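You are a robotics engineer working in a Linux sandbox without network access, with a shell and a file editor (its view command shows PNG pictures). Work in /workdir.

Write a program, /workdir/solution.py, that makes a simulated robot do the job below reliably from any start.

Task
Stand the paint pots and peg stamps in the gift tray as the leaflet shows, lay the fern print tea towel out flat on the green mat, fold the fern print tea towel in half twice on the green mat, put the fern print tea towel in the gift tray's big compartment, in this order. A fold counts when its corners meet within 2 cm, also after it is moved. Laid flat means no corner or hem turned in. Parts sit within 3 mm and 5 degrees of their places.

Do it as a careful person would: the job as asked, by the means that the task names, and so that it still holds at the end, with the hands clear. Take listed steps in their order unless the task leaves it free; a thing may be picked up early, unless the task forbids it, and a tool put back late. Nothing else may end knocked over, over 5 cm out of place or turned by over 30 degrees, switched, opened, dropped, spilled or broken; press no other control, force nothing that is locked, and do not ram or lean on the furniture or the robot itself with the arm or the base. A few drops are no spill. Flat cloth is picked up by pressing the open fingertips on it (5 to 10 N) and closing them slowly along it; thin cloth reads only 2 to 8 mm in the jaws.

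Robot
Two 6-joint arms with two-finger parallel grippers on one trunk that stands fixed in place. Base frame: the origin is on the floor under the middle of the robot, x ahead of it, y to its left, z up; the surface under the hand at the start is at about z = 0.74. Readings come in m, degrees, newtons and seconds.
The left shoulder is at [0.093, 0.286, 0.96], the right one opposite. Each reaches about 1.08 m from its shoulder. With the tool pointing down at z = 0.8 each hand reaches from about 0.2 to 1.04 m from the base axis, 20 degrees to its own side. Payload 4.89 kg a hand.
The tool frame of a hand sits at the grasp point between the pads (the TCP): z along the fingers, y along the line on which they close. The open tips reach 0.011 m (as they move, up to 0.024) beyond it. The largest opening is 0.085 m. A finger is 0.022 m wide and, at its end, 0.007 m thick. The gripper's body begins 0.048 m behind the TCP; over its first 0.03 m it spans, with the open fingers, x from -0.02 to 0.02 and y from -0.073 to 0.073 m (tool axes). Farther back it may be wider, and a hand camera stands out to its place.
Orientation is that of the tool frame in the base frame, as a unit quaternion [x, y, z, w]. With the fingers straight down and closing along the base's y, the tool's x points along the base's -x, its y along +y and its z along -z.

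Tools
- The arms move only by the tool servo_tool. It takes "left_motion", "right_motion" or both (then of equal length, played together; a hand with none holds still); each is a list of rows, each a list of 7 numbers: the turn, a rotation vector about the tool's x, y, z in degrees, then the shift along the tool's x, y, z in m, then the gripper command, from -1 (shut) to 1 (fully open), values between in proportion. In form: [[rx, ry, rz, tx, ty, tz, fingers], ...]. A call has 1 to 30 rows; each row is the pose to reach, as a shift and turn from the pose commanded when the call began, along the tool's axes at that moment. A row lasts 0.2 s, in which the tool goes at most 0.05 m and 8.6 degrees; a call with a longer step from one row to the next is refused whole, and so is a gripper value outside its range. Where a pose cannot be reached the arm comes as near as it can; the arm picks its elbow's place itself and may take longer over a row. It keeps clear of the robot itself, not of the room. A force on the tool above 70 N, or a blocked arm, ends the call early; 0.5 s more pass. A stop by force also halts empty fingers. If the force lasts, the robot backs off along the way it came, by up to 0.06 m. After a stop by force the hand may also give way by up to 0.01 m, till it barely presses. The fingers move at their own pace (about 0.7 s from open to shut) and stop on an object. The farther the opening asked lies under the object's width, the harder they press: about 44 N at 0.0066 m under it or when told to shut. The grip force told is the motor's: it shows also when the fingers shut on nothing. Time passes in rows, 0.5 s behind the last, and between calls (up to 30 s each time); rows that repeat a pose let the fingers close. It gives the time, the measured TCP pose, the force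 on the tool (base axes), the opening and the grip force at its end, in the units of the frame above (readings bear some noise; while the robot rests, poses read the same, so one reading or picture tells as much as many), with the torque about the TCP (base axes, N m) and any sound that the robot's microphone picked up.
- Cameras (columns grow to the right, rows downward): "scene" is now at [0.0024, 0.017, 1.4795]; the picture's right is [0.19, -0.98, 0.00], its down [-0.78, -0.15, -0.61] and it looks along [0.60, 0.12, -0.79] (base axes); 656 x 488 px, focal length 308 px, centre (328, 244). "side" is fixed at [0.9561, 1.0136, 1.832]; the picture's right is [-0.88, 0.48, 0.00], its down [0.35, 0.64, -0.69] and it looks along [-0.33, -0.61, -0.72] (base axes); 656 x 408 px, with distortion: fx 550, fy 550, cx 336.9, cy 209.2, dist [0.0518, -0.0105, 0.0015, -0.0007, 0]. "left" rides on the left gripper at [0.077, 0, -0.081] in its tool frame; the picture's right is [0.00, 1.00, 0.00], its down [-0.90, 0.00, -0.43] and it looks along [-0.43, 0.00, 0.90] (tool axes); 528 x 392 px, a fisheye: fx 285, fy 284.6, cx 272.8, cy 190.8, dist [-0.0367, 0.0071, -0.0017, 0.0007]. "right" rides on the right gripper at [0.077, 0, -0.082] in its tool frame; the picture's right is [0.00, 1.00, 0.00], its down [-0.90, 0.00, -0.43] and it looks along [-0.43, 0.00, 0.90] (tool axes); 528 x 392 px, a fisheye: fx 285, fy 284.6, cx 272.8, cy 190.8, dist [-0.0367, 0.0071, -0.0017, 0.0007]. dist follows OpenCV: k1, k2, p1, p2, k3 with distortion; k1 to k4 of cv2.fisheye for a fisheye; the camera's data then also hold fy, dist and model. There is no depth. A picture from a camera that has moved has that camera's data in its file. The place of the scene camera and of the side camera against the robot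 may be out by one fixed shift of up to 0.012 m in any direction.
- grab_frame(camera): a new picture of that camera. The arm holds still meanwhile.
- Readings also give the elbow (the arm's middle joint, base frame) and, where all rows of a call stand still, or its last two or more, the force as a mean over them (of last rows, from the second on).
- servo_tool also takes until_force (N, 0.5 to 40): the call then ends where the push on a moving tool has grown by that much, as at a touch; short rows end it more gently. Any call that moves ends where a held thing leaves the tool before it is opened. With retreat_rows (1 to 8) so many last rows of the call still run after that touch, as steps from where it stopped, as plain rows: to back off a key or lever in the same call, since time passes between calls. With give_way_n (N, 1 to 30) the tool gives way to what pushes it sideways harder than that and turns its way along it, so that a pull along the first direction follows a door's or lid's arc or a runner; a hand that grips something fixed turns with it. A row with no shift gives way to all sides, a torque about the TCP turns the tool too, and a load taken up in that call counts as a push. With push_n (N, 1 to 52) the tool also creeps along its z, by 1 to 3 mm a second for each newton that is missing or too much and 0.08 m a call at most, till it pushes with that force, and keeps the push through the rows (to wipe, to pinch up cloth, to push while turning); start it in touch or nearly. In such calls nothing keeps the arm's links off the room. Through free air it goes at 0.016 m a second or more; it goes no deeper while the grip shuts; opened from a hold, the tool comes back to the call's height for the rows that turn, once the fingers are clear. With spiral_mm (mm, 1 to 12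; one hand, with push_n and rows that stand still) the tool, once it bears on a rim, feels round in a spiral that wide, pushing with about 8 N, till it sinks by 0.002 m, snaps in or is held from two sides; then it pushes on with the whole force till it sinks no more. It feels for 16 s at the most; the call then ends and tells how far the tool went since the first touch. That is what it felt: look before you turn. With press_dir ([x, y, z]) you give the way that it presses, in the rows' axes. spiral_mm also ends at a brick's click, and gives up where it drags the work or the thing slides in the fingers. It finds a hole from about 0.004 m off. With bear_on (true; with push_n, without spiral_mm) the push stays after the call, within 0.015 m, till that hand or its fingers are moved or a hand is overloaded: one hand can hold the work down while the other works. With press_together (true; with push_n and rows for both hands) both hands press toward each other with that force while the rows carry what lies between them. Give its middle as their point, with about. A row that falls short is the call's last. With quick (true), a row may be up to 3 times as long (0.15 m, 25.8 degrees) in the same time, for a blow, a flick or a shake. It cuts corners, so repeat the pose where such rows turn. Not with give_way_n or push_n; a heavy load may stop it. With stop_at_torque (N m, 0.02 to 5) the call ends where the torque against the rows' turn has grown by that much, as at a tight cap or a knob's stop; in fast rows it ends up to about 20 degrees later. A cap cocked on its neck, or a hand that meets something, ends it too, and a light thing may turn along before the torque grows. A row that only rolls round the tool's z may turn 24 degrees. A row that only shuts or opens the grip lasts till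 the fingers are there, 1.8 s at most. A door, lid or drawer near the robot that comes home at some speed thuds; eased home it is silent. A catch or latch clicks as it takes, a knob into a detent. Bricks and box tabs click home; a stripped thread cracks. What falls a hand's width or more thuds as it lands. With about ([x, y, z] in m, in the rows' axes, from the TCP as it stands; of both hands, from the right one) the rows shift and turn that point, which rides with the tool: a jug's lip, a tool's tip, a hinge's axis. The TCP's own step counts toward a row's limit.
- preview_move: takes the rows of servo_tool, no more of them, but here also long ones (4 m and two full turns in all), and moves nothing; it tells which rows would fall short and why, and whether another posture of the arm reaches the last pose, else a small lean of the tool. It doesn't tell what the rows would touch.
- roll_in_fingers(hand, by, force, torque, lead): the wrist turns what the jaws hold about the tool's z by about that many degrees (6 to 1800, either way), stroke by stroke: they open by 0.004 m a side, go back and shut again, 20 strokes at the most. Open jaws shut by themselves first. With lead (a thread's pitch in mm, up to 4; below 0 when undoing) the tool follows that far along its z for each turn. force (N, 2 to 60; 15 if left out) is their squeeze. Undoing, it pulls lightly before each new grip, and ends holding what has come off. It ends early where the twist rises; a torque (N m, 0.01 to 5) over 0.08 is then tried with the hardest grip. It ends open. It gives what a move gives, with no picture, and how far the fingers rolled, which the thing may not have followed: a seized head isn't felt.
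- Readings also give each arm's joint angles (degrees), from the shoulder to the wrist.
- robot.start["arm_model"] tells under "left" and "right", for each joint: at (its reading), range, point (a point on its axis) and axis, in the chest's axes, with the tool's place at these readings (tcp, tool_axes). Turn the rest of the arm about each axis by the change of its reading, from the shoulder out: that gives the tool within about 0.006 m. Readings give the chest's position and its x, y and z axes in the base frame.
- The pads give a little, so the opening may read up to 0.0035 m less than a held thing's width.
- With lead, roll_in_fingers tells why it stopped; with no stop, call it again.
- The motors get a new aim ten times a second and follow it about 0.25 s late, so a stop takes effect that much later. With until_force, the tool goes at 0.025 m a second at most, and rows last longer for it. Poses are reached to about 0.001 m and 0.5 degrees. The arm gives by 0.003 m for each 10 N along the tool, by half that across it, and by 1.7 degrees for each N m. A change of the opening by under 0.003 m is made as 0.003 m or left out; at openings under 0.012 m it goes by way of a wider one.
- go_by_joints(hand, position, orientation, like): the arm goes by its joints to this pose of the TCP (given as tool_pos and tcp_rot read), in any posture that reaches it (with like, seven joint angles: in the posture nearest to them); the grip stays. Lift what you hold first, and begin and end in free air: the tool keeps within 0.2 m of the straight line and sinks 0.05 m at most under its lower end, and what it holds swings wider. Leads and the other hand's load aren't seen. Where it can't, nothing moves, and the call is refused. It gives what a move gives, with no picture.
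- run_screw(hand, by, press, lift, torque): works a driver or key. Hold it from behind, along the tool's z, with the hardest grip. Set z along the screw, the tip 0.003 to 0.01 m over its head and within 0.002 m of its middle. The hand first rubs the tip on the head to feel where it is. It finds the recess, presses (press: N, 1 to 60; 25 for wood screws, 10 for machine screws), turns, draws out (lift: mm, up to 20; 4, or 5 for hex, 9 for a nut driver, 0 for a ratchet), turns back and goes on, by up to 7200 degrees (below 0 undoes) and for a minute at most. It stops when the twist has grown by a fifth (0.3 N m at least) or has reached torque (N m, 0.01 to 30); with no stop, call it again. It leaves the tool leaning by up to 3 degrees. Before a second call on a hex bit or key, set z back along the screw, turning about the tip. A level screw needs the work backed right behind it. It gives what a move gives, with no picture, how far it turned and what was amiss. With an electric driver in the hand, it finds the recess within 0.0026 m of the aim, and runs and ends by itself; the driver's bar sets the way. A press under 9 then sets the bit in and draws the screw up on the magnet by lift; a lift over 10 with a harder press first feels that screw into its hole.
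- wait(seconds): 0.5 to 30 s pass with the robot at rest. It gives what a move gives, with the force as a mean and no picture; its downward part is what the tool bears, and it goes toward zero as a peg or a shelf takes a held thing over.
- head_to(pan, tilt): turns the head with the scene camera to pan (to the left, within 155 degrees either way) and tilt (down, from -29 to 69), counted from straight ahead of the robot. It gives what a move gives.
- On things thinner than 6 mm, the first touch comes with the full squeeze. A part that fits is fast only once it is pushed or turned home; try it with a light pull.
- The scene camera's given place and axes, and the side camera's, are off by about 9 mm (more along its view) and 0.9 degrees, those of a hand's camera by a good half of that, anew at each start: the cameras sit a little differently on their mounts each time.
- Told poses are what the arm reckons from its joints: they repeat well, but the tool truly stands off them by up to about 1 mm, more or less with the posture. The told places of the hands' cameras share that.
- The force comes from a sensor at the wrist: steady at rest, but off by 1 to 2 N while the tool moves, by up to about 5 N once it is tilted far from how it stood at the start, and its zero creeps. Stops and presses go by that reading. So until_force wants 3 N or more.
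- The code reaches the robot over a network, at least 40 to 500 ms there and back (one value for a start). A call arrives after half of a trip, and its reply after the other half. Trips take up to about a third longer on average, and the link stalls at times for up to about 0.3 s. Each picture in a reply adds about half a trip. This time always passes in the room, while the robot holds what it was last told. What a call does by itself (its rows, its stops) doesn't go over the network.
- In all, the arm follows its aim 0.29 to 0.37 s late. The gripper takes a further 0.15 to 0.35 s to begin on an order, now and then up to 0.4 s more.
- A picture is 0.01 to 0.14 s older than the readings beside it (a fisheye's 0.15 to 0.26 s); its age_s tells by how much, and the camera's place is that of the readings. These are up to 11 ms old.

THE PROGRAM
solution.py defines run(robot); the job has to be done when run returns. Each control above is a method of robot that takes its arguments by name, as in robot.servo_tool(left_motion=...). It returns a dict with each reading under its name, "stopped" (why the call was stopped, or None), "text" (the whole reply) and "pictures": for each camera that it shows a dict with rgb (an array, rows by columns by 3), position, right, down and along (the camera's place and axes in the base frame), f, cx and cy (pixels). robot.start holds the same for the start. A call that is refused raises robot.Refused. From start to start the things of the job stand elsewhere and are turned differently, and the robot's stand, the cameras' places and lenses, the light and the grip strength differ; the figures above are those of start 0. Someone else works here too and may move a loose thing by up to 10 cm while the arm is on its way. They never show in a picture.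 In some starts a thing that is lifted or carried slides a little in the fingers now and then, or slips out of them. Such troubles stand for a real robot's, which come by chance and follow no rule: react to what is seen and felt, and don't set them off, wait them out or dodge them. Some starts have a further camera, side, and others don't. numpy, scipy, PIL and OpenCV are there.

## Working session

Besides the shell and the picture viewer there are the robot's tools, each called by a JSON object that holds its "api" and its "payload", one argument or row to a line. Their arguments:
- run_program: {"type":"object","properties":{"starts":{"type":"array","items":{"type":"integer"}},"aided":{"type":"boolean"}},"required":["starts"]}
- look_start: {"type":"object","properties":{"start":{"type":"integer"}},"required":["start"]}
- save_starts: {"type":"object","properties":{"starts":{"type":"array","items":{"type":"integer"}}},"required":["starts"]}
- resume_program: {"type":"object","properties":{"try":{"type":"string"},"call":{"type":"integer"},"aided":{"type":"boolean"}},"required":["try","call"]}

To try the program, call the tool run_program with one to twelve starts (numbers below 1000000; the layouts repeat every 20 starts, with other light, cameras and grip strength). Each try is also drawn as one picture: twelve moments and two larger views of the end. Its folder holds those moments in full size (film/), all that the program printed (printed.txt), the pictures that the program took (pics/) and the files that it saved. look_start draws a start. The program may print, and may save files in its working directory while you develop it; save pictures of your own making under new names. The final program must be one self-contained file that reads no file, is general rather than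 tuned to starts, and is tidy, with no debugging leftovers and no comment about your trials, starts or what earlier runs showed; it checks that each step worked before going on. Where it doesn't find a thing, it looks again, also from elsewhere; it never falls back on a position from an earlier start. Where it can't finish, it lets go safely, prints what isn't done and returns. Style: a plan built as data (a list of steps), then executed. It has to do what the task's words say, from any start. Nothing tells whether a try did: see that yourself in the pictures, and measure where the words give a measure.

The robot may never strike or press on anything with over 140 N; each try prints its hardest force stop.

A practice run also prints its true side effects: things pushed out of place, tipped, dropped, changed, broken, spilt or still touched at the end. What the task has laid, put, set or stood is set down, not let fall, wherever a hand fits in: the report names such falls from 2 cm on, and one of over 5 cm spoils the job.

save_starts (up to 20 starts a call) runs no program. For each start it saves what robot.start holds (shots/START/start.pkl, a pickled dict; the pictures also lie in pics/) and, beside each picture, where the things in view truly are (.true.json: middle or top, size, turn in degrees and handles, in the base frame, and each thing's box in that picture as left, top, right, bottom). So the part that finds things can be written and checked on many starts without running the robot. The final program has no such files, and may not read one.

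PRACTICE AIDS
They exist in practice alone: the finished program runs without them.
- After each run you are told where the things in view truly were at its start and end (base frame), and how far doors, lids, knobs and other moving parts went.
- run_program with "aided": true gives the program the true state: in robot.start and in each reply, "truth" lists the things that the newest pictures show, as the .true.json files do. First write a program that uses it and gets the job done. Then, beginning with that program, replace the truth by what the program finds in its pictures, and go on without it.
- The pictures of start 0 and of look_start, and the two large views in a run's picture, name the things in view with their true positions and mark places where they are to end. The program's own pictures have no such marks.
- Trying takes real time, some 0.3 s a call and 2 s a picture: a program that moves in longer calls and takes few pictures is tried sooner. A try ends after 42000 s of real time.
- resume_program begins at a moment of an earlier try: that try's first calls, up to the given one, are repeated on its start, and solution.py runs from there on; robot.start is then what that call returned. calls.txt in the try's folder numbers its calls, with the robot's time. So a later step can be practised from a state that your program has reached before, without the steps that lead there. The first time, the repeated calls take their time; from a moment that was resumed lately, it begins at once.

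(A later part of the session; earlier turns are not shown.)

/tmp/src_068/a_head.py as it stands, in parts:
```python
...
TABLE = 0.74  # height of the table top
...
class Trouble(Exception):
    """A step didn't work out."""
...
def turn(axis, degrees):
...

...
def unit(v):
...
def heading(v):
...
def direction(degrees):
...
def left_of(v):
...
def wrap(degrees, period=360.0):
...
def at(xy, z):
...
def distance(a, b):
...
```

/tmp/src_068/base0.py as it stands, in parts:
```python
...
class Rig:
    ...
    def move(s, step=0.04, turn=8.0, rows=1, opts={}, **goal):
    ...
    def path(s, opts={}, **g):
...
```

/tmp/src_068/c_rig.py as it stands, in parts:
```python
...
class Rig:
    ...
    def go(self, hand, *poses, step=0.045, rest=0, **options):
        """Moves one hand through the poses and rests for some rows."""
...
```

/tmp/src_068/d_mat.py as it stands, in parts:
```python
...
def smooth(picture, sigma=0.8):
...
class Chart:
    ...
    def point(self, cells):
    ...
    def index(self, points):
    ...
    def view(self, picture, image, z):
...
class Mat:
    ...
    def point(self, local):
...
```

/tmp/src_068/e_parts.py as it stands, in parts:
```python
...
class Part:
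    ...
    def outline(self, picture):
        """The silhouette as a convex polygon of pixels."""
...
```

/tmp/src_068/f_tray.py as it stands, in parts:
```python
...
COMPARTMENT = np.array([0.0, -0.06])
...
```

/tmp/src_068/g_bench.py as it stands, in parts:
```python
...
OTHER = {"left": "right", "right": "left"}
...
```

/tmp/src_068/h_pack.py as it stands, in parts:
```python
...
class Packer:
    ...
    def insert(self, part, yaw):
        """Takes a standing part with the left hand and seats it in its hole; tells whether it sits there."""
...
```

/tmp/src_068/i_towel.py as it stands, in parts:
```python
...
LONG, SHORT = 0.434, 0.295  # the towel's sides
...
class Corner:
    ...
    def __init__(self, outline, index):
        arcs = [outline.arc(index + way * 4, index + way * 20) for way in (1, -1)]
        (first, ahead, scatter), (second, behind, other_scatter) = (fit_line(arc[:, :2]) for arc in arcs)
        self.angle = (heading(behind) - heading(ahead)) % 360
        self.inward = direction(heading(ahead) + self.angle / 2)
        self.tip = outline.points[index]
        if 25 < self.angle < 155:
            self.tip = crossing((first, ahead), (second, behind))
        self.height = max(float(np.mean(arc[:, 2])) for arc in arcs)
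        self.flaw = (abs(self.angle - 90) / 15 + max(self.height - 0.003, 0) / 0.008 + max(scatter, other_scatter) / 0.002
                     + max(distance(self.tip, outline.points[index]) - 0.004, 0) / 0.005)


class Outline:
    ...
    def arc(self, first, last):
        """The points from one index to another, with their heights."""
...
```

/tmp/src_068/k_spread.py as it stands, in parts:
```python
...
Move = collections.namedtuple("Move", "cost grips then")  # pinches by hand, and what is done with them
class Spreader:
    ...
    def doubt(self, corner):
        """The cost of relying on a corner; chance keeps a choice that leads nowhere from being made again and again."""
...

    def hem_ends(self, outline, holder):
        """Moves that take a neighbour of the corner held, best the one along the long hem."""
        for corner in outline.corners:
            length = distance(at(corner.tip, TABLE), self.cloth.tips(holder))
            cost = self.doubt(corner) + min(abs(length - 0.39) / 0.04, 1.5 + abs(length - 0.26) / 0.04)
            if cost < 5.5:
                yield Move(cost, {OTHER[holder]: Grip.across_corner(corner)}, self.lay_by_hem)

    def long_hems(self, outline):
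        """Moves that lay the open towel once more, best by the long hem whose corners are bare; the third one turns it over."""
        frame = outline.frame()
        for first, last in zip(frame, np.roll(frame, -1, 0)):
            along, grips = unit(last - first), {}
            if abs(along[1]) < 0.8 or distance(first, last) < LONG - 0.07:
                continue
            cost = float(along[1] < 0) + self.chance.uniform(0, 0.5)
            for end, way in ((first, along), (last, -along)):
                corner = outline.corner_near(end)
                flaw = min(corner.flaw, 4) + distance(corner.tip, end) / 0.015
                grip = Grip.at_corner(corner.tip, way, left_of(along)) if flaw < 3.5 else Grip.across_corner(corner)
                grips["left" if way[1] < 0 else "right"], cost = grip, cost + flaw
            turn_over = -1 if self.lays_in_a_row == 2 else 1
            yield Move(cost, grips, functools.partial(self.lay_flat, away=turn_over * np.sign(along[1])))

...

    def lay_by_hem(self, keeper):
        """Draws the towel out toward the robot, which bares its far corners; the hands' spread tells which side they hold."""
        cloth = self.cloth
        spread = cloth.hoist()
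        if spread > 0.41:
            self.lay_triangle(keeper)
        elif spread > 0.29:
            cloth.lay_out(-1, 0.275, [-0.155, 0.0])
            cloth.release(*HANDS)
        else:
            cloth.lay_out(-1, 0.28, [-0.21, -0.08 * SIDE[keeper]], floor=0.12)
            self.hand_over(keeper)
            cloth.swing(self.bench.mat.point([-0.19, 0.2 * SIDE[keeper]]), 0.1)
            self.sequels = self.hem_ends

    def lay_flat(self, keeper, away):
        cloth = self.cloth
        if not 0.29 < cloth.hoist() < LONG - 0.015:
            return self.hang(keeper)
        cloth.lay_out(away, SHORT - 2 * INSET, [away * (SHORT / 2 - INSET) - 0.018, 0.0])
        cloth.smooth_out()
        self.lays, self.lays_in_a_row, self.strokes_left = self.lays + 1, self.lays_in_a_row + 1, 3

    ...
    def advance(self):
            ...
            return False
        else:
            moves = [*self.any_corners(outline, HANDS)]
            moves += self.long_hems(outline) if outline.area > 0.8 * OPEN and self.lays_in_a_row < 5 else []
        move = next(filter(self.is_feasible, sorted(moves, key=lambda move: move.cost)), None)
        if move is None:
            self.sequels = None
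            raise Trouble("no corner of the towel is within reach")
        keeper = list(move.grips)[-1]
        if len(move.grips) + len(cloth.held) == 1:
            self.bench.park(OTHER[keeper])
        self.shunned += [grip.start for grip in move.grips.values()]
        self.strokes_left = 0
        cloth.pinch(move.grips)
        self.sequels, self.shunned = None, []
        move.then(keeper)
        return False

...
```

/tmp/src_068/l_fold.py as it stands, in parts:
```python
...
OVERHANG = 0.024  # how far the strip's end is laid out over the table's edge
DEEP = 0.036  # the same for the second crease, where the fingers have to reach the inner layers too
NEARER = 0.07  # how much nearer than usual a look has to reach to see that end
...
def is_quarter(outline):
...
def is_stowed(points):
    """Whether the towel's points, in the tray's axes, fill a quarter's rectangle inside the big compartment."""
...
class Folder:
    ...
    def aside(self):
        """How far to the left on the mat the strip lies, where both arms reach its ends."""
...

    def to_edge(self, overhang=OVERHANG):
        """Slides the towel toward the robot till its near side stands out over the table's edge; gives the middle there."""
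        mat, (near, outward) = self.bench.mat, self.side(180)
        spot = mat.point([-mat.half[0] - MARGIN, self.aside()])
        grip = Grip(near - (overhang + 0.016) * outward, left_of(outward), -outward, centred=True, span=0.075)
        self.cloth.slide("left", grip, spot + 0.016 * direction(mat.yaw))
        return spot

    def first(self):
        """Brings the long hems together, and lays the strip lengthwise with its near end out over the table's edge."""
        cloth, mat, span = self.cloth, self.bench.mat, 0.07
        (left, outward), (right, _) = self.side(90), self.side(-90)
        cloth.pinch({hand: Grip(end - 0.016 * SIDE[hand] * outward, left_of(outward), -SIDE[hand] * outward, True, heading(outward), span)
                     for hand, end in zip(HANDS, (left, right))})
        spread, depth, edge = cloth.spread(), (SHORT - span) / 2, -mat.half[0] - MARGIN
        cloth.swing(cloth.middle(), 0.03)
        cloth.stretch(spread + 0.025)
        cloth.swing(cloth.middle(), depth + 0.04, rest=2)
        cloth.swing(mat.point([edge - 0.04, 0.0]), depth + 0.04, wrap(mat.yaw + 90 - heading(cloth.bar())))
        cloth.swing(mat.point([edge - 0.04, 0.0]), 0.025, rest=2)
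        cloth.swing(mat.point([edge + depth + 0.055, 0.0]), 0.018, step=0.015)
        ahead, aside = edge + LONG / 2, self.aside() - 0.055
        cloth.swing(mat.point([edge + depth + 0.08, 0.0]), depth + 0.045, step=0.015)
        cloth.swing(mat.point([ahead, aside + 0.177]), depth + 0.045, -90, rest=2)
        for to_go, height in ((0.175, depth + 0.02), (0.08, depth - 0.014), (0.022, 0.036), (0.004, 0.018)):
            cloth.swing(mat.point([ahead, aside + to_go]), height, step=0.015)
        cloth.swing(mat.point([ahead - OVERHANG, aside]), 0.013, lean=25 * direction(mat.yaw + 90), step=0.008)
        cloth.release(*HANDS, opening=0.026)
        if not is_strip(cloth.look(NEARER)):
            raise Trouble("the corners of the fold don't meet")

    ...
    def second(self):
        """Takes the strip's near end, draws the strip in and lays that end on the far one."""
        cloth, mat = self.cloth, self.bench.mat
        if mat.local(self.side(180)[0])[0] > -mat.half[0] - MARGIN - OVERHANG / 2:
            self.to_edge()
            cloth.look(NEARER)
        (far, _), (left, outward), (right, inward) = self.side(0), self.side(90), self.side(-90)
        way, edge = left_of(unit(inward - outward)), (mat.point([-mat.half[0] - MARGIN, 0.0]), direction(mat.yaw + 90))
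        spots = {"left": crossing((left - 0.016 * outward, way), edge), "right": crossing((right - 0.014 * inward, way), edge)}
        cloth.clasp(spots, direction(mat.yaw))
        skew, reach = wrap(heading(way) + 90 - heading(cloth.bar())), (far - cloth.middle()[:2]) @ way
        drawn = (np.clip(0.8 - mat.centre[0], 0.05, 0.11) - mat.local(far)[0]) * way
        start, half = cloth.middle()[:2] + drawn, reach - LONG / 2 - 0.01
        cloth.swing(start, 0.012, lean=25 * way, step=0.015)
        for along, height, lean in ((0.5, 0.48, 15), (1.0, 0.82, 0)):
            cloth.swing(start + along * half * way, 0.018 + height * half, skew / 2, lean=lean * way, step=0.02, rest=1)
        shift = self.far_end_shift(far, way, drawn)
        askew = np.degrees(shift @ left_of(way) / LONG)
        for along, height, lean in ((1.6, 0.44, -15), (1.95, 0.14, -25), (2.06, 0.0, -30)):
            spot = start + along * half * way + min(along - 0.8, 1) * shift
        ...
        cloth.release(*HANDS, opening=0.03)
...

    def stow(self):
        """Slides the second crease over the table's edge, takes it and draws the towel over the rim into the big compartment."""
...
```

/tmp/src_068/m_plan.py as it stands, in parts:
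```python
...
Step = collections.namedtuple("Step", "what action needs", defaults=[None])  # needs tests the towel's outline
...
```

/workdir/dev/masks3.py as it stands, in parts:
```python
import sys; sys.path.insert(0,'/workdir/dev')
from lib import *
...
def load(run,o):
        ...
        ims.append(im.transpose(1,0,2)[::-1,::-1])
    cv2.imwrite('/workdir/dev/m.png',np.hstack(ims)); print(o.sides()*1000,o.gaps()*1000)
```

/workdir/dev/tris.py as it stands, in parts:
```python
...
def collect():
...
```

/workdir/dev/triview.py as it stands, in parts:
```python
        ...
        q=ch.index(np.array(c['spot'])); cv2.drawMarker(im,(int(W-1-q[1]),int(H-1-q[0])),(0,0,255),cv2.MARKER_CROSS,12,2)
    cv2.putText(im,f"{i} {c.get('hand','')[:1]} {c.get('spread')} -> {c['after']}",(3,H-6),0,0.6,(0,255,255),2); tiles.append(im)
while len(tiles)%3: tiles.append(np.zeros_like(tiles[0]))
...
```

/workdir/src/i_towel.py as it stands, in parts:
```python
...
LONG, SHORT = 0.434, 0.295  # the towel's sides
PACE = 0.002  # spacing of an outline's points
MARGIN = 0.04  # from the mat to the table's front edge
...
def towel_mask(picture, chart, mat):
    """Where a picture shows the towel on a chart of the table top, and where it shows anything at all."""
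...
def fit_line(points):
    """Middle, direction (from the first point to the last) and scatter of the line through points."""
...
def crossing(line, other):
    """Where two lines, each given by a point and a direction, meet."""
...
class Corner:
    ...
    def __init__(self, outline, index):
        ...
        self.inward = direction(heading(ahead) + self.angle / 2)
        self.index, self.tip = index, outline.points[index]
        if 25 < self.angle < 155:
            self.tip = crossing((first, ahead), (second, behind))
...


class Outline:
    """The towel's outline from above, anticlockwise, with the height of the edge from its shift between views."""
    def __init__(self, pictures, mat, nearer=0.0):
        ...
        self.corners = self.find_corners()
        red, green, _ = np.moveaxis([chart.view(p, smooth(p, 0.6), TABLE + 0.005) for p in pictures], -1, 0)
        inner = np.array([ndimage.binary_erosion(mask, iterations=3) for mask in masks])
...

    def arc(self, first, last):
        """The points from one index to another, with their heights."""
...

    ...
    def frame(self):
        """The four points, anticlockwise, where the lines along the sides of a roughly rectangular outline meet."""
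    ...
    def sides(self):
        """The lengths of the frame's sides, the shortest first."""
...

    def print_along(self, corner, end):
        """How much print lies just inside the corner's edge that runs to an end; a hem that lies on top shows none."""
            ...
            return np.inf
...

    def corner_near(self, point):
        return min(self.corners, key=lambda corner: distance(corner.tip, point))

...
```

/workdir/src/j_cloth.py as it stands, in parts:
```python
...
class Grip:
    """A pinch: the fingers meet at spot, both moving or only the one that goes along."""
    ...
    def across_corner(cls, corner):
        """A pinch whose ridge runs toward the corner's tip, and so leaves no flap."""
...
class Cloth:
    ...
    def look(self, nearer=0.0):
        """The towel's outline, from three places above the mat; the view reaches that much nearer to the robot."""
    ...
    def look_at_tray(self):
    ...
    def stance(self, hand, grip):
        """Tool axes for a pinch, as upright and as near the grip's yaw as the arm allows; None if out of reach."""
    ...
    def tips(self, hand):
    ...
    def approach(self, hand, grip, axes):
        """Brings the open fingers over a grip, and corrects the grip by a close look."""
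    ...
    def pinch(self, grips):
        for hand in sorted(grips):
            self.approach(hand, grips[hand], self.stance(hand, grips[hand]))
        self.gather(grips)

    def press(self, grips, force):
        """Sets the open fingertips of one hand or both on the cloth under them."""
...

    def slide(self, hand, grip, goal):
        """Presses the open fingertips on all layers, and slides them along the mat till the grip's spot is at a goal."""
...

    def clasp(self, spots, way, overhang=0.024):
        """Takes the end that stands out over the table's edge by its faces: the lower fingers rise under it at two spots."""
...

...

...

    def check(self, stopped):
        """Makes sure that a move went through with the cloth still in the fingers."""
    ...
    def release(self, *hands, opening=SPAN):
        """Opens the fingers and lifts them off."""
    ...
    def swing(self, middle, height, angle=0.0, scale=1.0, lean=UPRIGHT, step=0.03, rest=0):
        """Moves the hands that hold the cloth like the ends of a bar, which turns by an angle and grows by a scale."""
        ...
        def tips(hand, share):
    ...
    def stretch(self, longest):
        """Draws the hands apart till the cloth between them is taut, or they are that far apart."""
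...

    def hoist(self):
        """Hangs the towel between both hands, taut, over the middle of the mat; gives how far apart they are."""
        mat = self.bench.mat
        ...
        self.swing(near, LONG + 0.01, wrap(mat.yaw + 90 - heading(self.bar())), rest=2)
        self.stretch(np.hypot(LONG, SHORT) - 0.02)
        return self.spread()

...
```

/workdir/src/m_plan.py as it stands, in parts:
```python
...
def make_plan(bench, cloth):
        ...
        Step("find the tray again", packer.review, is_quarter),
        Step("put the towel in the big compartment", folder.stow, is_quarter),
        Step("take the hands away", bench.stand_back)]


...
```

```bash
cd /workdir && cat > dev/trimask.py <<'EOF'
import sys; sys.path.insert(0,'/workdir/dev')
from masks3 import *
from tris import collect
D=collect(); tiles=[]
for i in map(int,sys.argv[1:]):
    c=D[i]; pics,mat=load(c['run'],c['o']); o=Outline(pics,mat); ch=o.chart
    im=np.ascontiguousarray(ch.view(pics[1],pics[1].rgb,TABLE+0.004)[...,::-1]); im[o.printed]=(255,0,255)
    hold=mat.point([0.1,(-1 if c['hand']=='left' else 1)*c['diag']/2])
    for k in o.corners:
        if k.flaw<3.5 and k.tip[0]<hold[0]-0.08:
            for side in (1,-1):
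                e=fit_line(o.arc(k.index+side*4,k.index+side*24)[:,:2])[1]; n=0.006*side*left_of(e)
                cv2.line(im,tuple(int(v) for v in ch.index(k.tip+n)),tuple(int(v) for v in ch.index(k.tip+n+0.3*e)),(255,0,0),1)
    im=np.ascontiguousarray(im.transpose(1,0,2)[::-1,::-1]); H,W=im.shape[:2]
    cv2.putText(im,f"{i} {c.get('hand','')[:1]} {c.get('spread')} -> {c['after']}",(3,H-6),0,0.6,(0,255,255),2); tiles.append(im[:360,:540] if im.shape[0]>=360 else im)
tiles=[cv2.resize(t,(540,360)) for t in tiles]
while len(tiles)%3: tiles.append(np.zeros_like(tiles[0]))
cv2.imwrite('/workdir/dev/m.png',np.vstack([np.hstack(tiles[i:i+3]) for i in range(0,len(tiles),3)]))
EOF
python dev/trimask.py 3 36 18 35 44 45 58 28 51
```

```text
(no output)
```

View /workdir/dev/m.png

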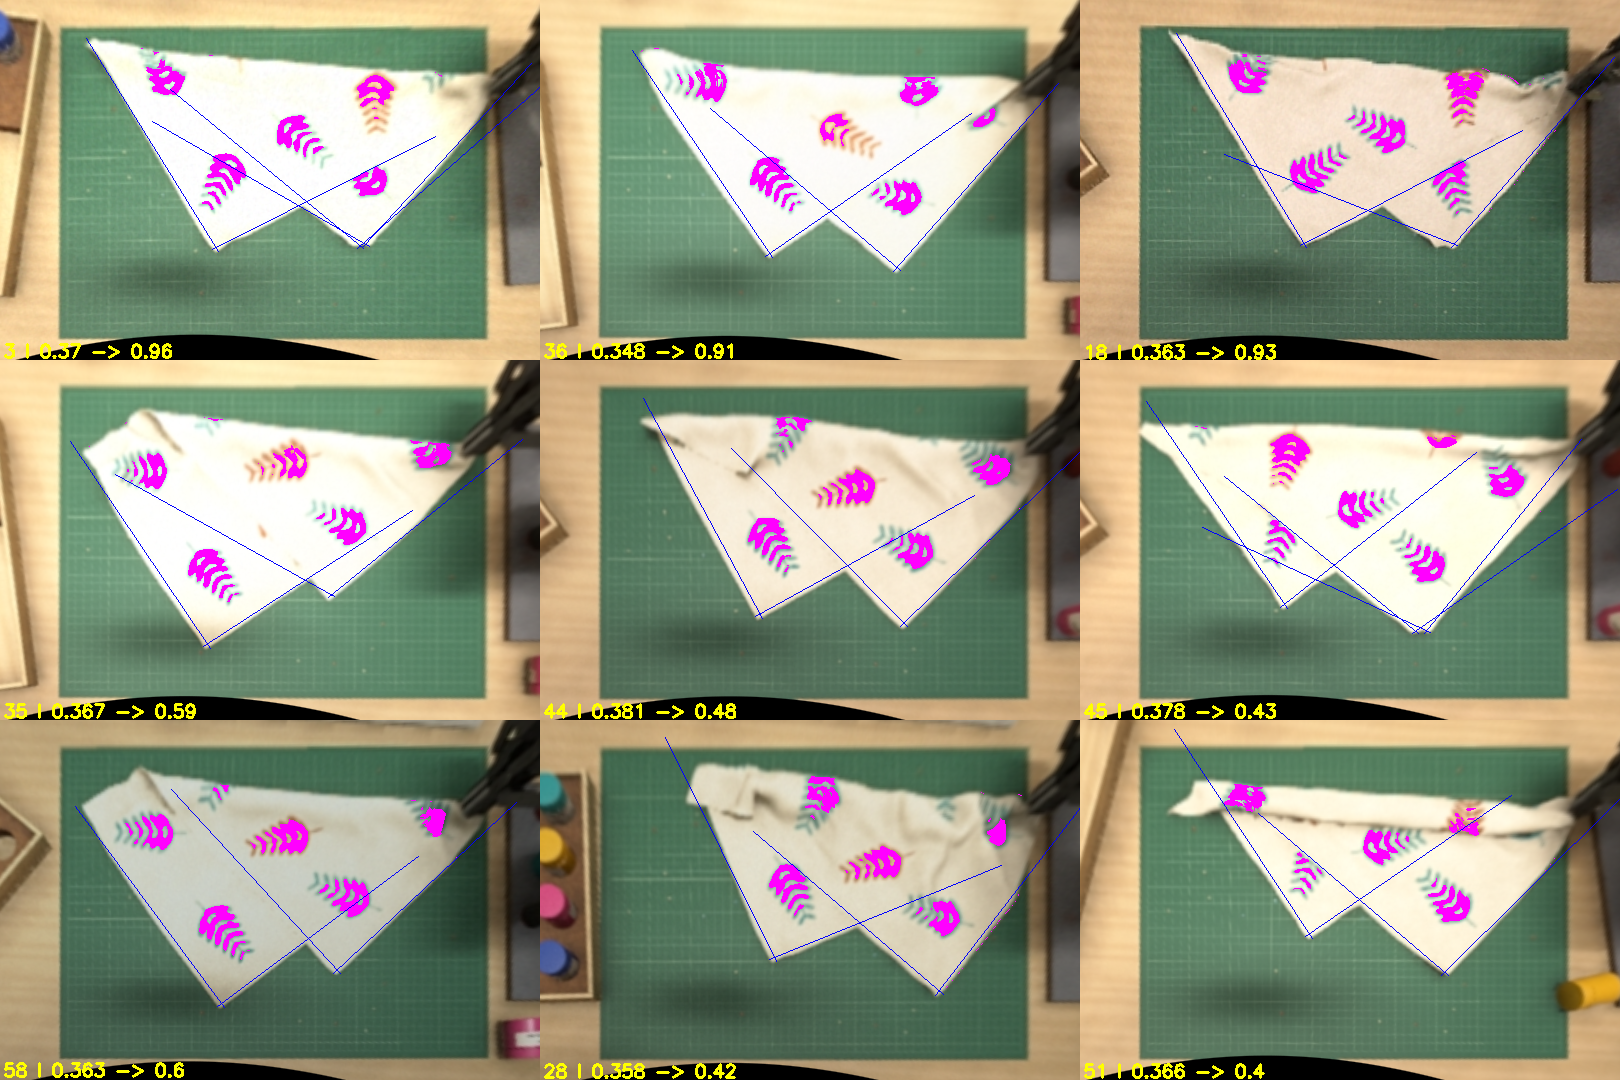

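```bash
cd /workdir && cat > dev/tritest.py <<'EOF'
import sys; sys.path.insert(0,'/workdir/dev')
from masks3 import *
from tris import collect
import os
D=collect()
if not os.path.exists('/tmp/tri.pkl'):
    R={}
    for i,c in enumerate(D):
        if 'spot' not in c or c['diag']<0.36: continue
        pics,mat=load(c['run'],c['o']); o=Outline(pics,mat); ch=o.chart
        masks=np.array([towel_mask(p,ch,mat)[0] for p in pics])
        col=np.array([ch.view(p,smooth(p,0.6),TABLE+0.005) for p in pics])
        R[i]=dict(col=col.astype(np.float16),masks=masks,mask=o.mask,points=ch.points.astype(np.float32),corners=[(k.tip,k.inward,k.flaw,k.angle) for k in o.corners],hold=mat.point([0.1,(-1 if c['hand']=='left' else 1)*c['diag']/2]))
    pickle.dump(R,open('/tmp/tri.pkl','wb'))
R=pickle.load(open('/tmp/tri.pkl','rb'))
def match(pts,tip,inward,end,mode):
    side=np.sign(inward@left_of(end-tip)); best=-9
    h0=heading(end-tip); h1=heading(inward)-side*45
    for sl in (-3,0,3):
        a=direction(h0+0.5*np.clip(wrap(h1-h0),-10,10)+sl)
        u,v=(pts-tip)@a,side*(pts-tip)@left_of(a); ok=(u>0)&(v>0)&(u<LONG)&(v<SHORT)
        du,dv=wrap(u-LONG/8,LONG/4),wrap(v-SHORT/4,SHORT/2)
        s=np.mean(np.hypot(du,dv)[ok]<mode) if ok.any() else 0
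        best=max(best,s)
    return best
for i,r in R.items():
    c=D[i]; red,green,_=np.moveaxis(r['col'].astype(np.float32),-1,0)
    inner=np.array([ndimage.binary_erosion(m,iterations=3) for m in r['masks']]); ratio=red/np.maximum(green,1); ratio/=np.median(ratio[inner])
    printed=2*(inner&(np.abs(ratio-1)>0.12)).sum(0)>inner.sum(0); pts=r['points'][printed]; hold=r['hold']
    pick=min(r['corners'],key=lambda k:distance(k[0],c['spot'])); 
    if distance(pick[0],hold)<0.3: continue
    end=max(r['corners'],key=lambda k:distance(k[0],hold) if k[0][0]>hold[0]-0.1 else 0)
    oth=[k for k in r['corners'] if k is not pick and 0.33<distance(k[0],end[0])<0.46 and distance(k[0],hold)>0.15 and k[2]<4]
    o=min(oth,key=lambda k:k[2]) if oth else None
    txt=''
    for mode in (0.03,0.04):
        a=match(pts,pick[0],pick[1],hold,mode); b=match(pts,o[0],o[1],end[0],mode) if o else np.nan
        txt+=f' | {a:.2f} {b:.2f} d {a-b:+.2f}'
    print(f"{i:2d}",c['run'][-2:],c.get('spread'),c['after'],'OK ' if c['after']>0.8 else 'T  ' if 'trouble' in c else 'bad',txt)
EOF
python dev/tritest.py | sort -k5,5 -s
```

```text
 0 40 0.401 0.87 OK   | 0.46 nan d +nan | 0.68 nan d +nan
 3 40 0.37 0.96 OK   | 0.84 0.35 d +0.49 | 0.94 0.45 d +0.49
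 6 43 0.364 0.87 OK   | 0.69 0.38 d +0.31 | 0.88 0.48 d +0.40
10 44 0.366 0.87 OK   | 0.74 0.60 d +0.14 | 0.92 0.67 d +0.24
13 46 0.371 0.95 OK   | 0.82 0.15 d +0.67 | 0.92 0.30 d +0.62
18 47 0.363 0.93 OK   | 0.78 0.36 d +0.41 | 0.88 0.49 d +0.39
27 53 0.37 0.95 OK   | 0.75 nan d +nan | 0.90 nan d +nan
30 56 0.371 0.97 OK   | 0.84 0.24 d +0.60 | 0.93 0.36 d +0.56
31 56 0.376 0.84 OK   | 0.26 0.05 d +0.21 | 0.48 0.18 d +0.29
36 61 0.348 0.91 OK   | 0.91 0.55 d +0.36 | 0.98 0.61 d +0.36
38 62 0.319 0.96 OK   | 0.81 0.45 d +0.36 | 0.94 0.53 d +0.41
40 63 0.379 0.98 OK   | 0.31 0.42 d -0.11 | 0.43 0.54 d -0.11
41 64 0.362 0.81 OK   | 0.37 0.54 d -0.17 | 0.47 0.74 d -0.27
43 66 0.369 0.98 OK   | 0.32 0.41 d -0.10 | 0.57 0.50 d +0.06
47 67 0.372 0.92 OK   | 0.49 0.05 d +0.44 | 0.63 0.17 d +0.45
11 46 None 0.36 T    | 0.44 0.83 d -0.39 | 0.55 0.93 d -0.38
19 50 None 0.45 T    | 0.40 0.76 d -0.36 | 0.51 0.93 d -0.42
20 50 None 0.32 T    | 0.54 0.49 d +0.05 | 0.68 0.63 d +0.05
50 70 None 0.33 T    | 0.36 0.49 d -0.13 | 0.47 0.69 d -0.22
54 75 None 0.42 T    | 0.44 0.77 d -0.32 | 0.53 0.90 d -0.37
55 75 None 0.35 T    | 0.31 0.67 d -0.37 | 0.49 0.81 d -0.32
59 76 None 0.33 T    | 0.82 0.22 d +0.60 | 0.95 0.31 d +0.65
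 1 40 0.367 0.47 bad  | 0.65 0.30 d +0.35 | 0.79 0.45 d +0.34
 7 44 0.3 0.41 bad  | 0.56 0.74 d -0.19 | 0.72 0.85 d -0.13
 9 44 0.381 0.65 bad  | 0.48 0.38 d +0.10 | 0.60 0.61 d -0.00
12 46 0.338 0.43 bad  | 0.48 0.67 d -0.19 | 0.53 0.82 d -0.29
14 46 0.37 0.48 bad  | 0.32 0.49 d -0.17 | 0.47 0.65 d -0.18
15 47 0.399 0.6 bad  | 0.36 nan d +nan | 0.52 nan d +nan
16 47 None 0.54 bad  | 0.64 0.39 d +0.25 | 0.82 0.54 d +0.27
17 47 0.399 0.64 bad  | 0.35 0.44 d -0.09 | 0.50 0.57 d -0.07
21 50 None 0.52 bad  | 0.68 0.28 d +0.40 | 0.85 0.40 d +0.45
22 50 0.426 0.59 bad  | 0.38 nan d +nan | 0.47 nan d +nan
23 50 0.483 0.47 bad  | 0.21 0.68 d -0.46 | 0.38 0.81 d -0.43
24 50 None 0.47 bad  | 0.50 0.46 d +0.05 | 0.63 0.59 d +0.04
25 50 0.35 0.38 bad  | 0.34 0.32 d +0.02 | 0.50 0.39 d +0.11
26 50 0.433 0.31 bad  | 0.38 nan d +nan | 0.59 nan d +nan
28 53 0.358 0.42 bad  | 0.46 0.64 d -0.18 | 0.56 0.80 d -0.24
32 57 0.364 0.7 bad  | 0.42 0.44 d -0.02 | 0.52 0.62 d -0.10
33 57 0.377 0.55 bad  | 0.38 0.40 d -0.02 | 0.51 0.68 d -0.17
35 61 0.367 0.59 bad  | 0.41 0.54 d -0.13 | 0.50 0.74 d -0.24
37 62 0.39 0.67 bad  | 0.53 nan d +nan | 0.66 nan d +nan
39 63 0.465 0.41 bad  | 0.32 nan d +nan | 0.51 nan d +nan
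42 66 0.411 0.48 bad  | 0.29 nan d +nan | 0.45 nan d +nan
44 67 0.381 0.48 bad  | 0.45 0.80 d -0.36 | 0.60 0.92 d -0.32
45 67 0.378 0.43 bad  | 0.38 0.63 d -0.24 | 0.51 0.80 d -0.28
48 69 0.391 0.71 bad  | 0.39 nan d +nan | 0.57 nan d +nan
51 70 0.366 0.4 bad  | 0.26 0.47 d -0.21 | 0.43 0.52 d -0.09
53 70 0.326 0.72 bad  | 0.80 0.52 d +0.28 | 0.92 0.62 d +0.29
57 75 0.324 0.77 bad  | 0.77 0.12 d +0.65 | 0.92 0.25 d +0.67
58 76 0.363 0.6 bad  | 0.40 0.80 d -0.40 | 0.52 0.93 d -0.41
63 76 0.373 0.58 bad  | 0.46 0.28 d +0.19 | 0.54 0.40 d +0.14
```

```bash
cd /workdir && sed -n 1,32p src/f_tray.py; cat dev/stow.py | head -30; grep -n "def review" -A28 src/h_pack.py; ls runs/067_start48 | head -5; head -3 runs/067_start48/log.txt | cut -c1-200; tail -3 runs/067_start48/calls.txt | cut -c1-200
```

```text
# ---------------------------------------------------------------- finding the tray

INSERT_TOP = TABLE + 0.02
TRAY_FLOOR = TABLE + 0.006
TRAY_RIM = TABLE + 0.028
TRAY_HALF = np.array([0.13, 0.16])
COMPARTMENT = np.array([0.0, -0.06])
COMPARTMENT_HALF = np.array([0.125, 0.095])
PLAY = 0.001  # by how much a hole's radius exceeds its part's

# the leaflet's plan: each part's hole in the tray's axes, seen from above with the insert at the top
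HOLES = {
    "teal pot": (-0.09, 0.124), "yellow pot": (-0.03, 0.124), "pink pot": (0.03, 0.124), "blue pot": (0.09, 0.124),
    "green stamp": (-0.06, 0.064), "red stamp": (0.0, 0.064), "black stamp": (0.06, 0.064)}


class Tray(Mat):
    """The gift tray; its own y axis points from the big compartment to the insert."""

    def __init__(self, centre, yaw):
        super().__init__(centre, yaw, TRAY_HALF, TRAY_RIM)

    def hole(self, name):
        return self.point(HOLES[name])


def sight_tray(pictures, around):
    """The tray, roughly, from the pattern of its brown insert, or None."""
    chart = Chart(around, 0.42, 0.004)
    brown, seen = 0.0, 0.0
    for picture in pictures:
        red, green, blue = np.moveaxis(chart.view(picture, smooth(picture), INSERT_TOP), -1, 0)
import sys, re, json, glob, numpy as np
for run in sys.argv[1:]:
    L = open(f'runs/{run}/log.txt').read().split('\n')
    tr = None
    for f in sorted(glob.glob(f'runs/{run}/p*.json'))[::-1]:
        t = json.load(open(f))['truth']
        if 'gift tray' in t: tr = t['gift tray']; break
    yaw = np.radians(tr['yaw']); c = np.array(tr['centre'][:2]) + 0.06 * np.array([np.sin(yaw), -np.cos(yaw)])
    a = np.radians(90 + (tr['yaw'] - 90 + 90) % 180 - 90); way = np.array([np.cos(a), np.sin(a)]); left = np.array([-way[1], way[0]]); rim = (c - 0.13 * way) * 1000
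    k = max(i for i, l in enumerate(L) if 'CLASP' in l); print('==', run, L[k][:60], L[k].split(']')[-1])
    for l in L[k + 1:]:
        m = re.search(r'(swing|release) tip \[([^]]*)\] \[([\d.]+)', l)
        if not m: continue
        tip = np.array(m.group(2).split(), float); C = np.array(re.findall(r'[abcd]\((-?\d+),(-?\d+),(-?\d+)\)', l), float)
        f = lambda p: '%4.0f %4.0f %3.0f' % ((p[:2] - rim) @ way, (p[:2] - rim) @ left, p[2])
        print(m.group(1)[:3], 'w' + m.group(3), 'tip', f(tip), '|', ' | '.join(n + f(p) for n, p in zip('abcd', C)))
385:    def review(self):
386-        """Makes sure that all parts sit in their holes, and sets right those that don't."""
387-        bench = self.bench
388-        spots = self.find_packed()
389-        for name in list(bench.packed):
390-            hole = bench.tray.hole(name)
391-            if (name not in spots or distance(spots[name], hole) > 0.003) and not self.is_seated(name, bench.look("left", hole, 0.13)):
392-                bench.packed.remove(name)
393-                bench.loose[name] = self.seated(name)
394-        for name in HOLES:
395-            if name not in bench.packed:
396-                self.pack(name)
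397-
398-
calls.txt
film
film.png
log.txt
pics
[  37.9 c21]    stop: stopped in row 1 (left hand): the arm was blocked (arm near the other arm)  ([0.9148, 0.1566, 0.8929], [0.0, -0.1, 0.5], 0.0) ([0.5061, 0.1587, 0.894], [0.2, 0.7, -0.3], 0.0)
73 118.8 s servo_tool
74 120.9 s servo_tool
75 122.3 s servo_tool
```

```bash
cd /workdir && python - <<'EOF'
p='src/i_towel.py'; s=open(p).read()
s=s.replace('''        self.index, self.tip = index, outline.points[index]
''','''        self.tip = outline.points[index]
''')
a=s.index('        red, green, _ = np.moveaxis([chart.view'); b=s.index('    def arc(self')
s=s[:a]+'''        red, green, _ = np.moveaxis([chart.view(picture, smooth(picture, 0.6), TABLE + 0.005) for picture in pictures], -1, 0)
        inner, tint = np.array([ndimage.binary_erosion(mask, iterations=3) for mask in masks]), red / np.maximum(green, 1)
        self.ferns = chart.points[2 * (inner & (np.abs(tint / np.median(tint[inner]) - 1) > 0.12)).sum(0) > inner.sum(0)]

'''+s[b:]
a=s.index('    def print_along'); b=s.index('    def corner_near')
s=s[:a]+'''    def on_top(self, corner, end):
        """The share of the print that fits the grid of ferns, if the layer with a long hem from a corner to an end is uppermost."""
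        side, bearing, shares = np.sign(corner.inward @ left_of(end - corner.tip)), heading(end - corner.tip), [0.0]
        bearing += np.clip(wrap(heading(corner.inward) - 45 * side - bearing), -10, 10) / 2
        for along in (direction(bearing + slant) for slant in (-3, 0, 3)):
            local = (self.ferns - corner.tip) @ np.array([along, side * left_of(along)]).T
            local = local[((local > 0) & (local < [LONG, SHORT])).all(1)]
            if len(local):
                shares.append(np.mean(np.linalg.norm(local % FERN_PITCH - FERN_PITCH / 2, axis=1) < 0.04))
        return max(shares)

'''+s[b:]
s=s.replace('''PACE = 0.002''','''FERN_PITCH = np.array([LONG / 4, SHORT / 2])  # the print has two rows of four ferns
PACE = 0.002''')
open(p,'w').write(s)

p='src/j_cloth.py'; s=open(p).read()
s=s.replace('''        for hand in sorted(grips):
            self.approach(hand, grips[hand], self.stance(hand, grips[hand]))
''','''        for hand in sorted(grips, key=lambda h: -self.rig.aim[h][0][2]):
            self.approach(hand, grips[hand], self.stance(hand, grips[hand]))
''')
a=s.index('    def slide(self'); b=s.index('    def clasp(self')
s=s[:a]+'''    def slide(self, hand, grip, goal, twist=0.0):
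        """Presses the open fingertips on all layers, slides them till the grip's spot is at a goal and twists them there."""
        rig = self.rig
        self.approach(hand, grip, self.stance(hand, grip))
        self.press({hand: grip}, 5.0)
        stopped = rig.go(hand, (rig.aim[hand][0] + at(goal - grip.spot, 0.0),), step=0.008, rest=1, push_n=5.0)
        for angle in [twist / 2] * 2 if twist else []:
            turns = ((None, turn("z", share * angle) @ rig.aim[hand][1]) for share in np.linspace(0, 1, 21)[1:])
            stopped = stopped or rig.go(hand, *turns, rest=1, push_n=5.0)
        self.release(hand, opening=grip.span)
        self.check(stopped)

'''+s[b:]
s=s.replace('''    def hoist(self):
        """Hangs the towel between both hands, taut, over the middle of the mat; gives how far apart they are."""''','''    def hoist(self, longest=0.49):
        """Hangs the towel between both hands, taut, over the middle of the mat; gives how far apart they are."""''')
s=s.replace('''self.stretch(np.hypot(LONG, SHORT) - 0.02)''','''self.stretch(longest)''')
open(p,'w').write(s)

p='src/k_spread.py'; s=open(p).read()
a=s.index('    def hem_ends(self'); b=s.index('    def long_hems(self')
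s=s[:a]+'''    def hem_ends(self, outline, holder):
        """Moves that take a neighbour of the corner held, or both ends of another hem: best a long one that nothing covers."""
        held, by_long_hem = self.cloth.tips(holder), functools.partial(self.lay_by_hem, longest=LONG - 0.044)
        for corner in outline.corners:
            length, on_top = distance(at(corner.tip, TABLE), held), outline.on_top(corner, held[:2])
            cost = self.doubt(corner) + min(abs(length - 0.38) / 0.05 + 4 * (0.9 - on_top), 2 + abs(length - 0.26) / 0.04)
            if cost < 6.5:
                then = by_long_hem if on_top > 0.8 and length < 0.41 else self.lay_by_hem
                yield Move(cost, {OTHER[holder]: Grip.across_corner(corner)}, then)
            for end in (end for end in outline.corners if distance(end.tip, held[:2]) > 0.36):
                length, on_top = distance(corner.tip, end.tip), outline.on_top(corner, end.tip)
                if 0.33 < length < 0.46 and on_top > 0.67:
                    cost = self.doubt(corner) / 2 + self.doubt(end) / 8 + 4 * (0.95 - on_top)
                    yield Move(cost, {holder: Grip.across_corner(corner), OTHER[holder]: Grip.across_corner(end)}, by_long_hem)

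'''+s[b:]
s=s.replace('''    def lay_by_hem(self, keeper):''','''    def lay_by_hem(self, keeper, longest=0.44):''').replace('''        spread = cloth.hoist()
''','''        spread = cloth.hoist(longest)
''')
s=s.replace('''cloth.hoist() < LONG - 0.015''','''cloth.hoist(LONG) < LONG - 0.015''')
s=s.replace('''        keeper = list(move.grips)[-1]
''','''        keeper = list(move.grips)[-1]
        if holder in move.grips:
            cloth.release(holder)
''')
open(p,'w').write(s)

p='src/l_fold.py'; s=open(p).read()
s=s.replace('''DEEP = 0.036  # the same for the second crease, where the fingers have to reach the inner layers too''','''DEEP = 0.033  # the same for the folded towel, where the fingers have to reach all four layers''')
a=s.index('    def to_edge(self'); b=s.index('    def first(self')
s=s[:a]+'''    def edge(self):
        """A point of the table's front edge, and its direction."""
        mat = self.bench.mat
        return mat.point([-mat.half[0] - MARGIN, self.aside()]), direction(mat.yaw + 90)

    def overhang(self):
        """How far the towel's near side stands out over the table's edge."""
        return (self.edge()[0] - self.side(180)[0]) @ direction(self.bench.mat.yaw)

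    def to_edge(self, overhang):
        """Slides the towel till its near side stands out about that far over the table's edge, unless it does so already."""
        if abs(self.overhang() - overhang) > 0.012:
            (near, outward), inset = self.side(180), max(overhang, self.overhang()) + 0.016
            grip = Grip(near - inset * outward, left_of(outward), -outward, centred=True, span=0.075)
            self.cloth.slide("left", grip, self.edge()[0] + (inset - overhang) * direction(self.bench.mat.yaw))
            self.cloth.look(NEARER)

'''+s[b:]
s=s.replace('''        if mat.local(self.side(180)[0])[0] > -mat.half[0] - MARGIN - OVERHANG / 2:
            self.to_edge()
            cloth.look(NEARER)
''','''        self.to_edge(OVERHANG)
''')
s=s.replace('''        way, edge = left_of(unit(inward - outward)), (mat.point([-mat.half[0] - MARGIN, 0.0]), direction(mat.yaw + 90))
''','''        way, edge = left_of(unit(inward - outward)), self.edge()
''')
a=s.index('    def stow(self')
s=s[:a]+'''    def turn_round(self):
        """Slides the folded towel to the table's edge and turns it there, so that its open end stands out."""
        cloth, mat, outward = self.cloth, self.bench.mat, self.side(180)[1]
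        middle, length = cloth.outline.frame().mean(0), cloth.outline.sides()[2:].mean()
        goal = mat.point([length / 2 - DEEP - mat.half[0] - MARGIN, np.clip(mat.local(middle)[1], -0.08, 0.08)])
        grip = Grip(middle, outward, left_of(outward), centred=True, yaw=90.0, span=0.075)
        cloth.slide("left", grip, goal, wrap(mat.yaw + 180 - heading(outward)) - 180)
        if not is_quarter(cloth.look(NEARER)):
            raise Trouble("the folds have shifted")

    def stow(self):
        """Clamps the open end, which keeps the corners together, and draws the towel over the rim into the big compartment."""
        cloth, mat, tray = self.cloth, self.bench.mat, self.bench.tray
        self.to_edge(DEEP)
        length, overhang = cloth.outline.sides()[2:].mean(), self.overhang()
        cloth.clasp({"left": crossing(self.side(180), self.edge())}, direction(mat.yaw), overhang)
        depth, way = length - overhang + 0.002, direction(90 + wrap(tray.yaw - 90, 180))
        rim, lean = tray.point(COMPARTMENT) - tray.half[0] * way, -25 * way
        cloth.swing(cloth.middle()[:2] + 0.15 * depth * direction(mat.yaw), 0.5 * depth, step=0.02)
        cloth.swing(cloth.middle()[:2] + 0.4 * depth * direction(mat.yaw), depth + 0.07, step=0.02)
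        cloth.swing(rim - 0.15 * way, depth + 0.07, heading(way) - mat.yaw, lean=lean, rest=3)
        for along, height in ((-0.145, depth), (-0.04, depth - 0.04), (0.04, 0.075), (0.15, 0.05)):
            cloth.swing(rim + along * way, height, lean=lean, step=0.015)
        cloth.swing(tray.point(COMPARTMENT) + (depth - length / 2 - 0.002) * way, 0.02, lean=-34 * way, step=0.012)
        cloth.release("left", opening=0.024)
        if not is_stowed(tray.local(cloth.look_at_tray()[0])):
            raise Trouble("the towel doesn't lie neatly in the big compartment")


'''
open(p,'w').write(s)
p='src/m_plan.py'; s=open(p).read()
s=s.replace('''        Step("put the towel in''','''        Step("turn the towel's open end to the table's edge", folder.turn_round, is_quarter),
        Step("put the towel in''')
open(p,'w').write(s)
EOF
grep -n "FOLD" runs/068_start{61,63,64,66,67,70}/log.txt | cut -c1-110; ls exp | tail -30 | tr '\n' ' '; grep -ln "resume\|robot.start" exp/*.py | tail -3; cat exp/e1.py | tail -22
```

```text
runs/068_start61/log.txt:196:[ 606.0 c351] FOLD ab 431 cd 433 bc 19 da 8 ac 434 bd 430 [137.8 138.3 427.9 435.
runs/068_start61/log.txt:215:[ 655.7 c381] FOLD ab 2 cd 7 bc 8 da 5 ac 9 bd 6 [137.8 140.1 217.8 220.7] [3.7 1
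runs/068_start61/log.txt:233:[ 712.2 c415] FOLD ab 23 cd 26 bc 7 da 5 ac 26 bd 22 [137.8 140.1 217.8 220.7] [3
runs/068_start63/log.txt:143:[ 440.2 c248] FOLD ab 433 cd 432 bc 18 da 5 ac 436 bd 429 [134.2 140.4 421.9 440.
runs/068_start63/log.txt:162:[ 494.3 c280] FOLD ab 6 cd 8 bc 10 da 3 ac 6 bd 4 [137.4 138.6 214.1 219.4] [3.6 
runs/068_start63/log.txt:180:[ 551.1 c314] FOLD ab 3 cd 12 bc 9 da 4 ac 9 bd 4 [137.4 138.6 214.1 219.4] [3.6 
runs/068_start64/log.txt:133:[ 390.1 c233] FOLD ab 433 cd 435 bc 20 da 8 ac 435 bd 433 [140.2 140.8 435.4 438.
runs/068_start64/log.txt:152:[ 439.9 c263] FOLD ab 6 cd 11 bc 14 da 8 ac 14 bd 12 [134.  145.3 207.6 227. ] [ 
runs/068_start64/log.txt:171:[ 492.8 c297] FOLD ab 149 cd 19 bc 153 da 87 ac 99 bd 162 [134.  145.3 207.6 227.
runs/068_start66/log.txt:129:[ 413.5 c229] FOLD ab 436 cd 434 bc 15 da 8 ac 439 bd 431 [136.  138.  433.1 441.
runs/068_start66/log.txt:148:[ 466.3 c259] FOLD ab 2 cd 14 bc 7 da 6 ac 9 bd 8 [137.8 139.4 217.8 219.1] [4.3 
runs/068_start66/log.txt:166:[ 522.5 c293] FOLD ab 29 cd 40 bc 16 da 9 ac 44 bd 26 [137.8 139.4 217.8 219.1] [
runs/068_start67/log.txt:198:[ 671.4 c360] FOLD ab 432 cd 430 bc 27 da 10 ac 427 bd 435 [139.9 152.1 435.3 444
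runs/068_start67/log.txt:217:[ 723.9 c390] FOLD ab 13 cd 15 bc 16 da 10 ac 7 bd 3 [148.1 152.9 220.6 221.2] [4
runs/068_start67/log.txt:235:[ 781.5 c424] FOLD ab 20 cd 30 bc 25 da 23 ac 8 bd 10 [148.1 152.9 220.6 221.2] [
runs/068_start70/log.txt:214:[ 766.4 c388] FOLD ab 431 cd 430 bc 8 da 14 ac 429 bd 432 [131.8 152.4 426.3 446.
runs/068_start70/log.txt:233:[ 820.9 c418] FOLD ab 15 cd 13 bc 7 da 10 ac 19 bd 9 [150.3 151.4 219.1 220.4] [3
runs/068_start70/log.txt:251:[ 884.7 c452] FOLD ab 17 cd 15 bc 6 da 13 ac 17 bd 11 [150.3 151.4 219.1 220.4] [
e5.py full.py parts1.py pv.py pv2.py r1.py r10.py r11.py r12.py r13.py r14.py r15.py r16.py r17.py r2.py r3.py r4.py r5.py r6.py r7.py r8.py r9.py res.json res.py survey.py t1.py t2.py t3.py t4.py t5.py exp/r9.py
exp/res.py
exp/t2.py
                inward = unit(unit(F[k - 1] - F[k]) + unit(F[(k + 1) % 4] - F[k]))
                grips['left' if F[k][1] > mid[1] else 'right'] = Grip(F[k] + 0.055 * inward, inward, inward, centred=True, span=0.012)
        t = _state['t']
        try: cloth.iron(grips)
        except Trouble as e: log('IRON TROUBLE', e)
        for h in grips: cloth.rig.picture(h)
        log('IRONED', far, 'took %.0f' % (_state['t'] - t), corner_text())
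    log('AFTER IRON', corner_state(cloth.look()))
def run_(robot):
    bench = Bench(robot); cloth = Cloth(bench); sp = Spreader(cloth); bench.get_bearings()
    real_flat = Spreader.is_flat
    for n in (1, 2):
        def flat(self, o):
            if o.area > 0.85 * LONG * SHORT: log('   flat?', real_flat(self, o), corner_state(o))
            return self.lays >= n and o.area > 0.94 * LONG * SHORT
        Spreader.is_flat = flat
        sp.spread(); log('LAID', n, corner_state(cloth.outline))
        iron_all(cloth)
        print('laid', n, _state['t'], real_flat(sp, cloth.outline))
    folds(bench, cloth, 0, cams=['scene'])
    log('END', in_tray(bench.tray), fold_truth())
run = guarded(lambda robot: run_(Spy(robot)))
```

```bash
cd /workdir && cat exp/res.json | cut -c1-300; echo; ls dev; cat dev/resume*.py 2>/dev/null | head -40; cat exp/r17.py | head -30
```

```text
{"114.4": {"name": "021_start7:56", "mat": [[0.675141554657721, 0.06986833763509502], 0.15841268198478262, [0.19000846087644116, 0.2600750496603552]], "mount": {"left": [0.004401451908265602, 0.004647886079601598, -0.004323597414543481, -0.0052914623548440945, -0.0012062948791884956, -0.000381793535

cal.pkl
col.py
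common.py
corners.py
crop.py
fs.py
held.pkl
hemshots.py
l.sh
lib.py
m.png
m1.png
m2.png
m3.png
m4.png
masks3.py
mkres.py
mont.py
names.py
o
scenes_0.png
scenes_12.png
scenes_18.png
scenes_6.png
stow.py
t_all.py
t_cal.py
t_col.py
t_frame.py
t_held.py
t_held2.py
t_held3.py
t_hole.py
t_hole2.py
t_ins.py
t_k.py
t_mask.py
t_moves.py
t_one.py
t_out.py
t_ov.py
t_p2.py
t_part.py
t_pot.py
t_r2.py
t_reach.py
t_stow.py
t_tray.py
t_x.py
t_zoom.py
tl.sh
trihp.py
trimask.py
tris.py
tritest.py
triview.py
truth.txt
ts.sh
x.sh
zoomc.py
def hang(cloth, f, what):
    rig = cloth.rig; crease, outward = f.crease, f.outward; depth = 0.205
    rig.picture('left'); snap(rig, 'side'); log(what, 'gripped', rig.width('left'), 'tip', (cloth.tips('left') - TABLE * UP) * 1000, corner_text())
    cloth.swing(cloth.middle()[:2] - 0.15 * depth * outward, 0.5 * depth, step=0.02); snap(rig, 'side'); rig.picture('left')
    cloth.swing(cloth.middle()[:2] - 0.4 * depth * outward, depth + 0.07, step=0.02, rest=3); snap(rig, 'side')
    C = np.array(TRUTH['fern print tea towel']['own_corners']); L = np.linalg.norm(C - cloth.tips('left'), axis=1) * 1000
    log(what, 'hangs', rig.width('left'), L.round(), fold_truth(), corner_text()); print(what, rig.width('left'), L.round(), fold_truth())
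def start(robot):
    name, bench, rig, cloth = resumed(robot); f = Folder(cloth); cloth.look(); f.crease, f.outward = f.side(180)
    log('crease', f.crease * 1000, corner_text())
    return bench, rig, cloth, f
def pin(cloth, f, tilt, s, span=0.034):
    grip = Grip(f.crease - s * f.outward, -f.outward, -f.outward, span=span)
    axes = leaning(-tilt * f.outward) @ tool(wrap(heading(f.outward) - 90))
    cloth.approach('left', grip, axes); cloth.gather({'left': grip})
def drag(cloth, f, force, back=0.04):
    rig, mat = cloth.rig, cloth.bench.mat; way = direction(mat.yaw)
    grip = Grip(f.crease - back * f.outward, left_of(f.outward), -f.outward, True, span=0.075)
    axes = cloth.stance('left', grip); cloth.approach('left', grip, axes)
    place = cloth.touching(grip.start, axes, grip.span)
    rig.go('left', (place + 0.025 * UP,)); rig.go('left', (place,), step=0.005, until_force=4)
    rig.go('left', (None,), rest=1, push_n=force)
    edge = mat.point([-mat.half[0] - MARGIN, mat.local(grip.spot)[1]])
    goal = edge + (back - OVERHANG) * way
    r = rig.go('left', (at(goal, rig.aim['left'][0][2]), turn('z', wrap(heading(-way) - heading(f.outward))) @ axes), step=0.008, rest=1, push_n=force)
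    snap(rig, 'side'); rig.picture('left'); log('dragged', r, rig.reading['left_wrist_force'], corner_text())
    cloth.release('left', opening=grip.span); rig.picture('left'); log('released', fold_truth(), corner_text())
    cloth.clasp({'left': edge}, way); f.outward = -way
```

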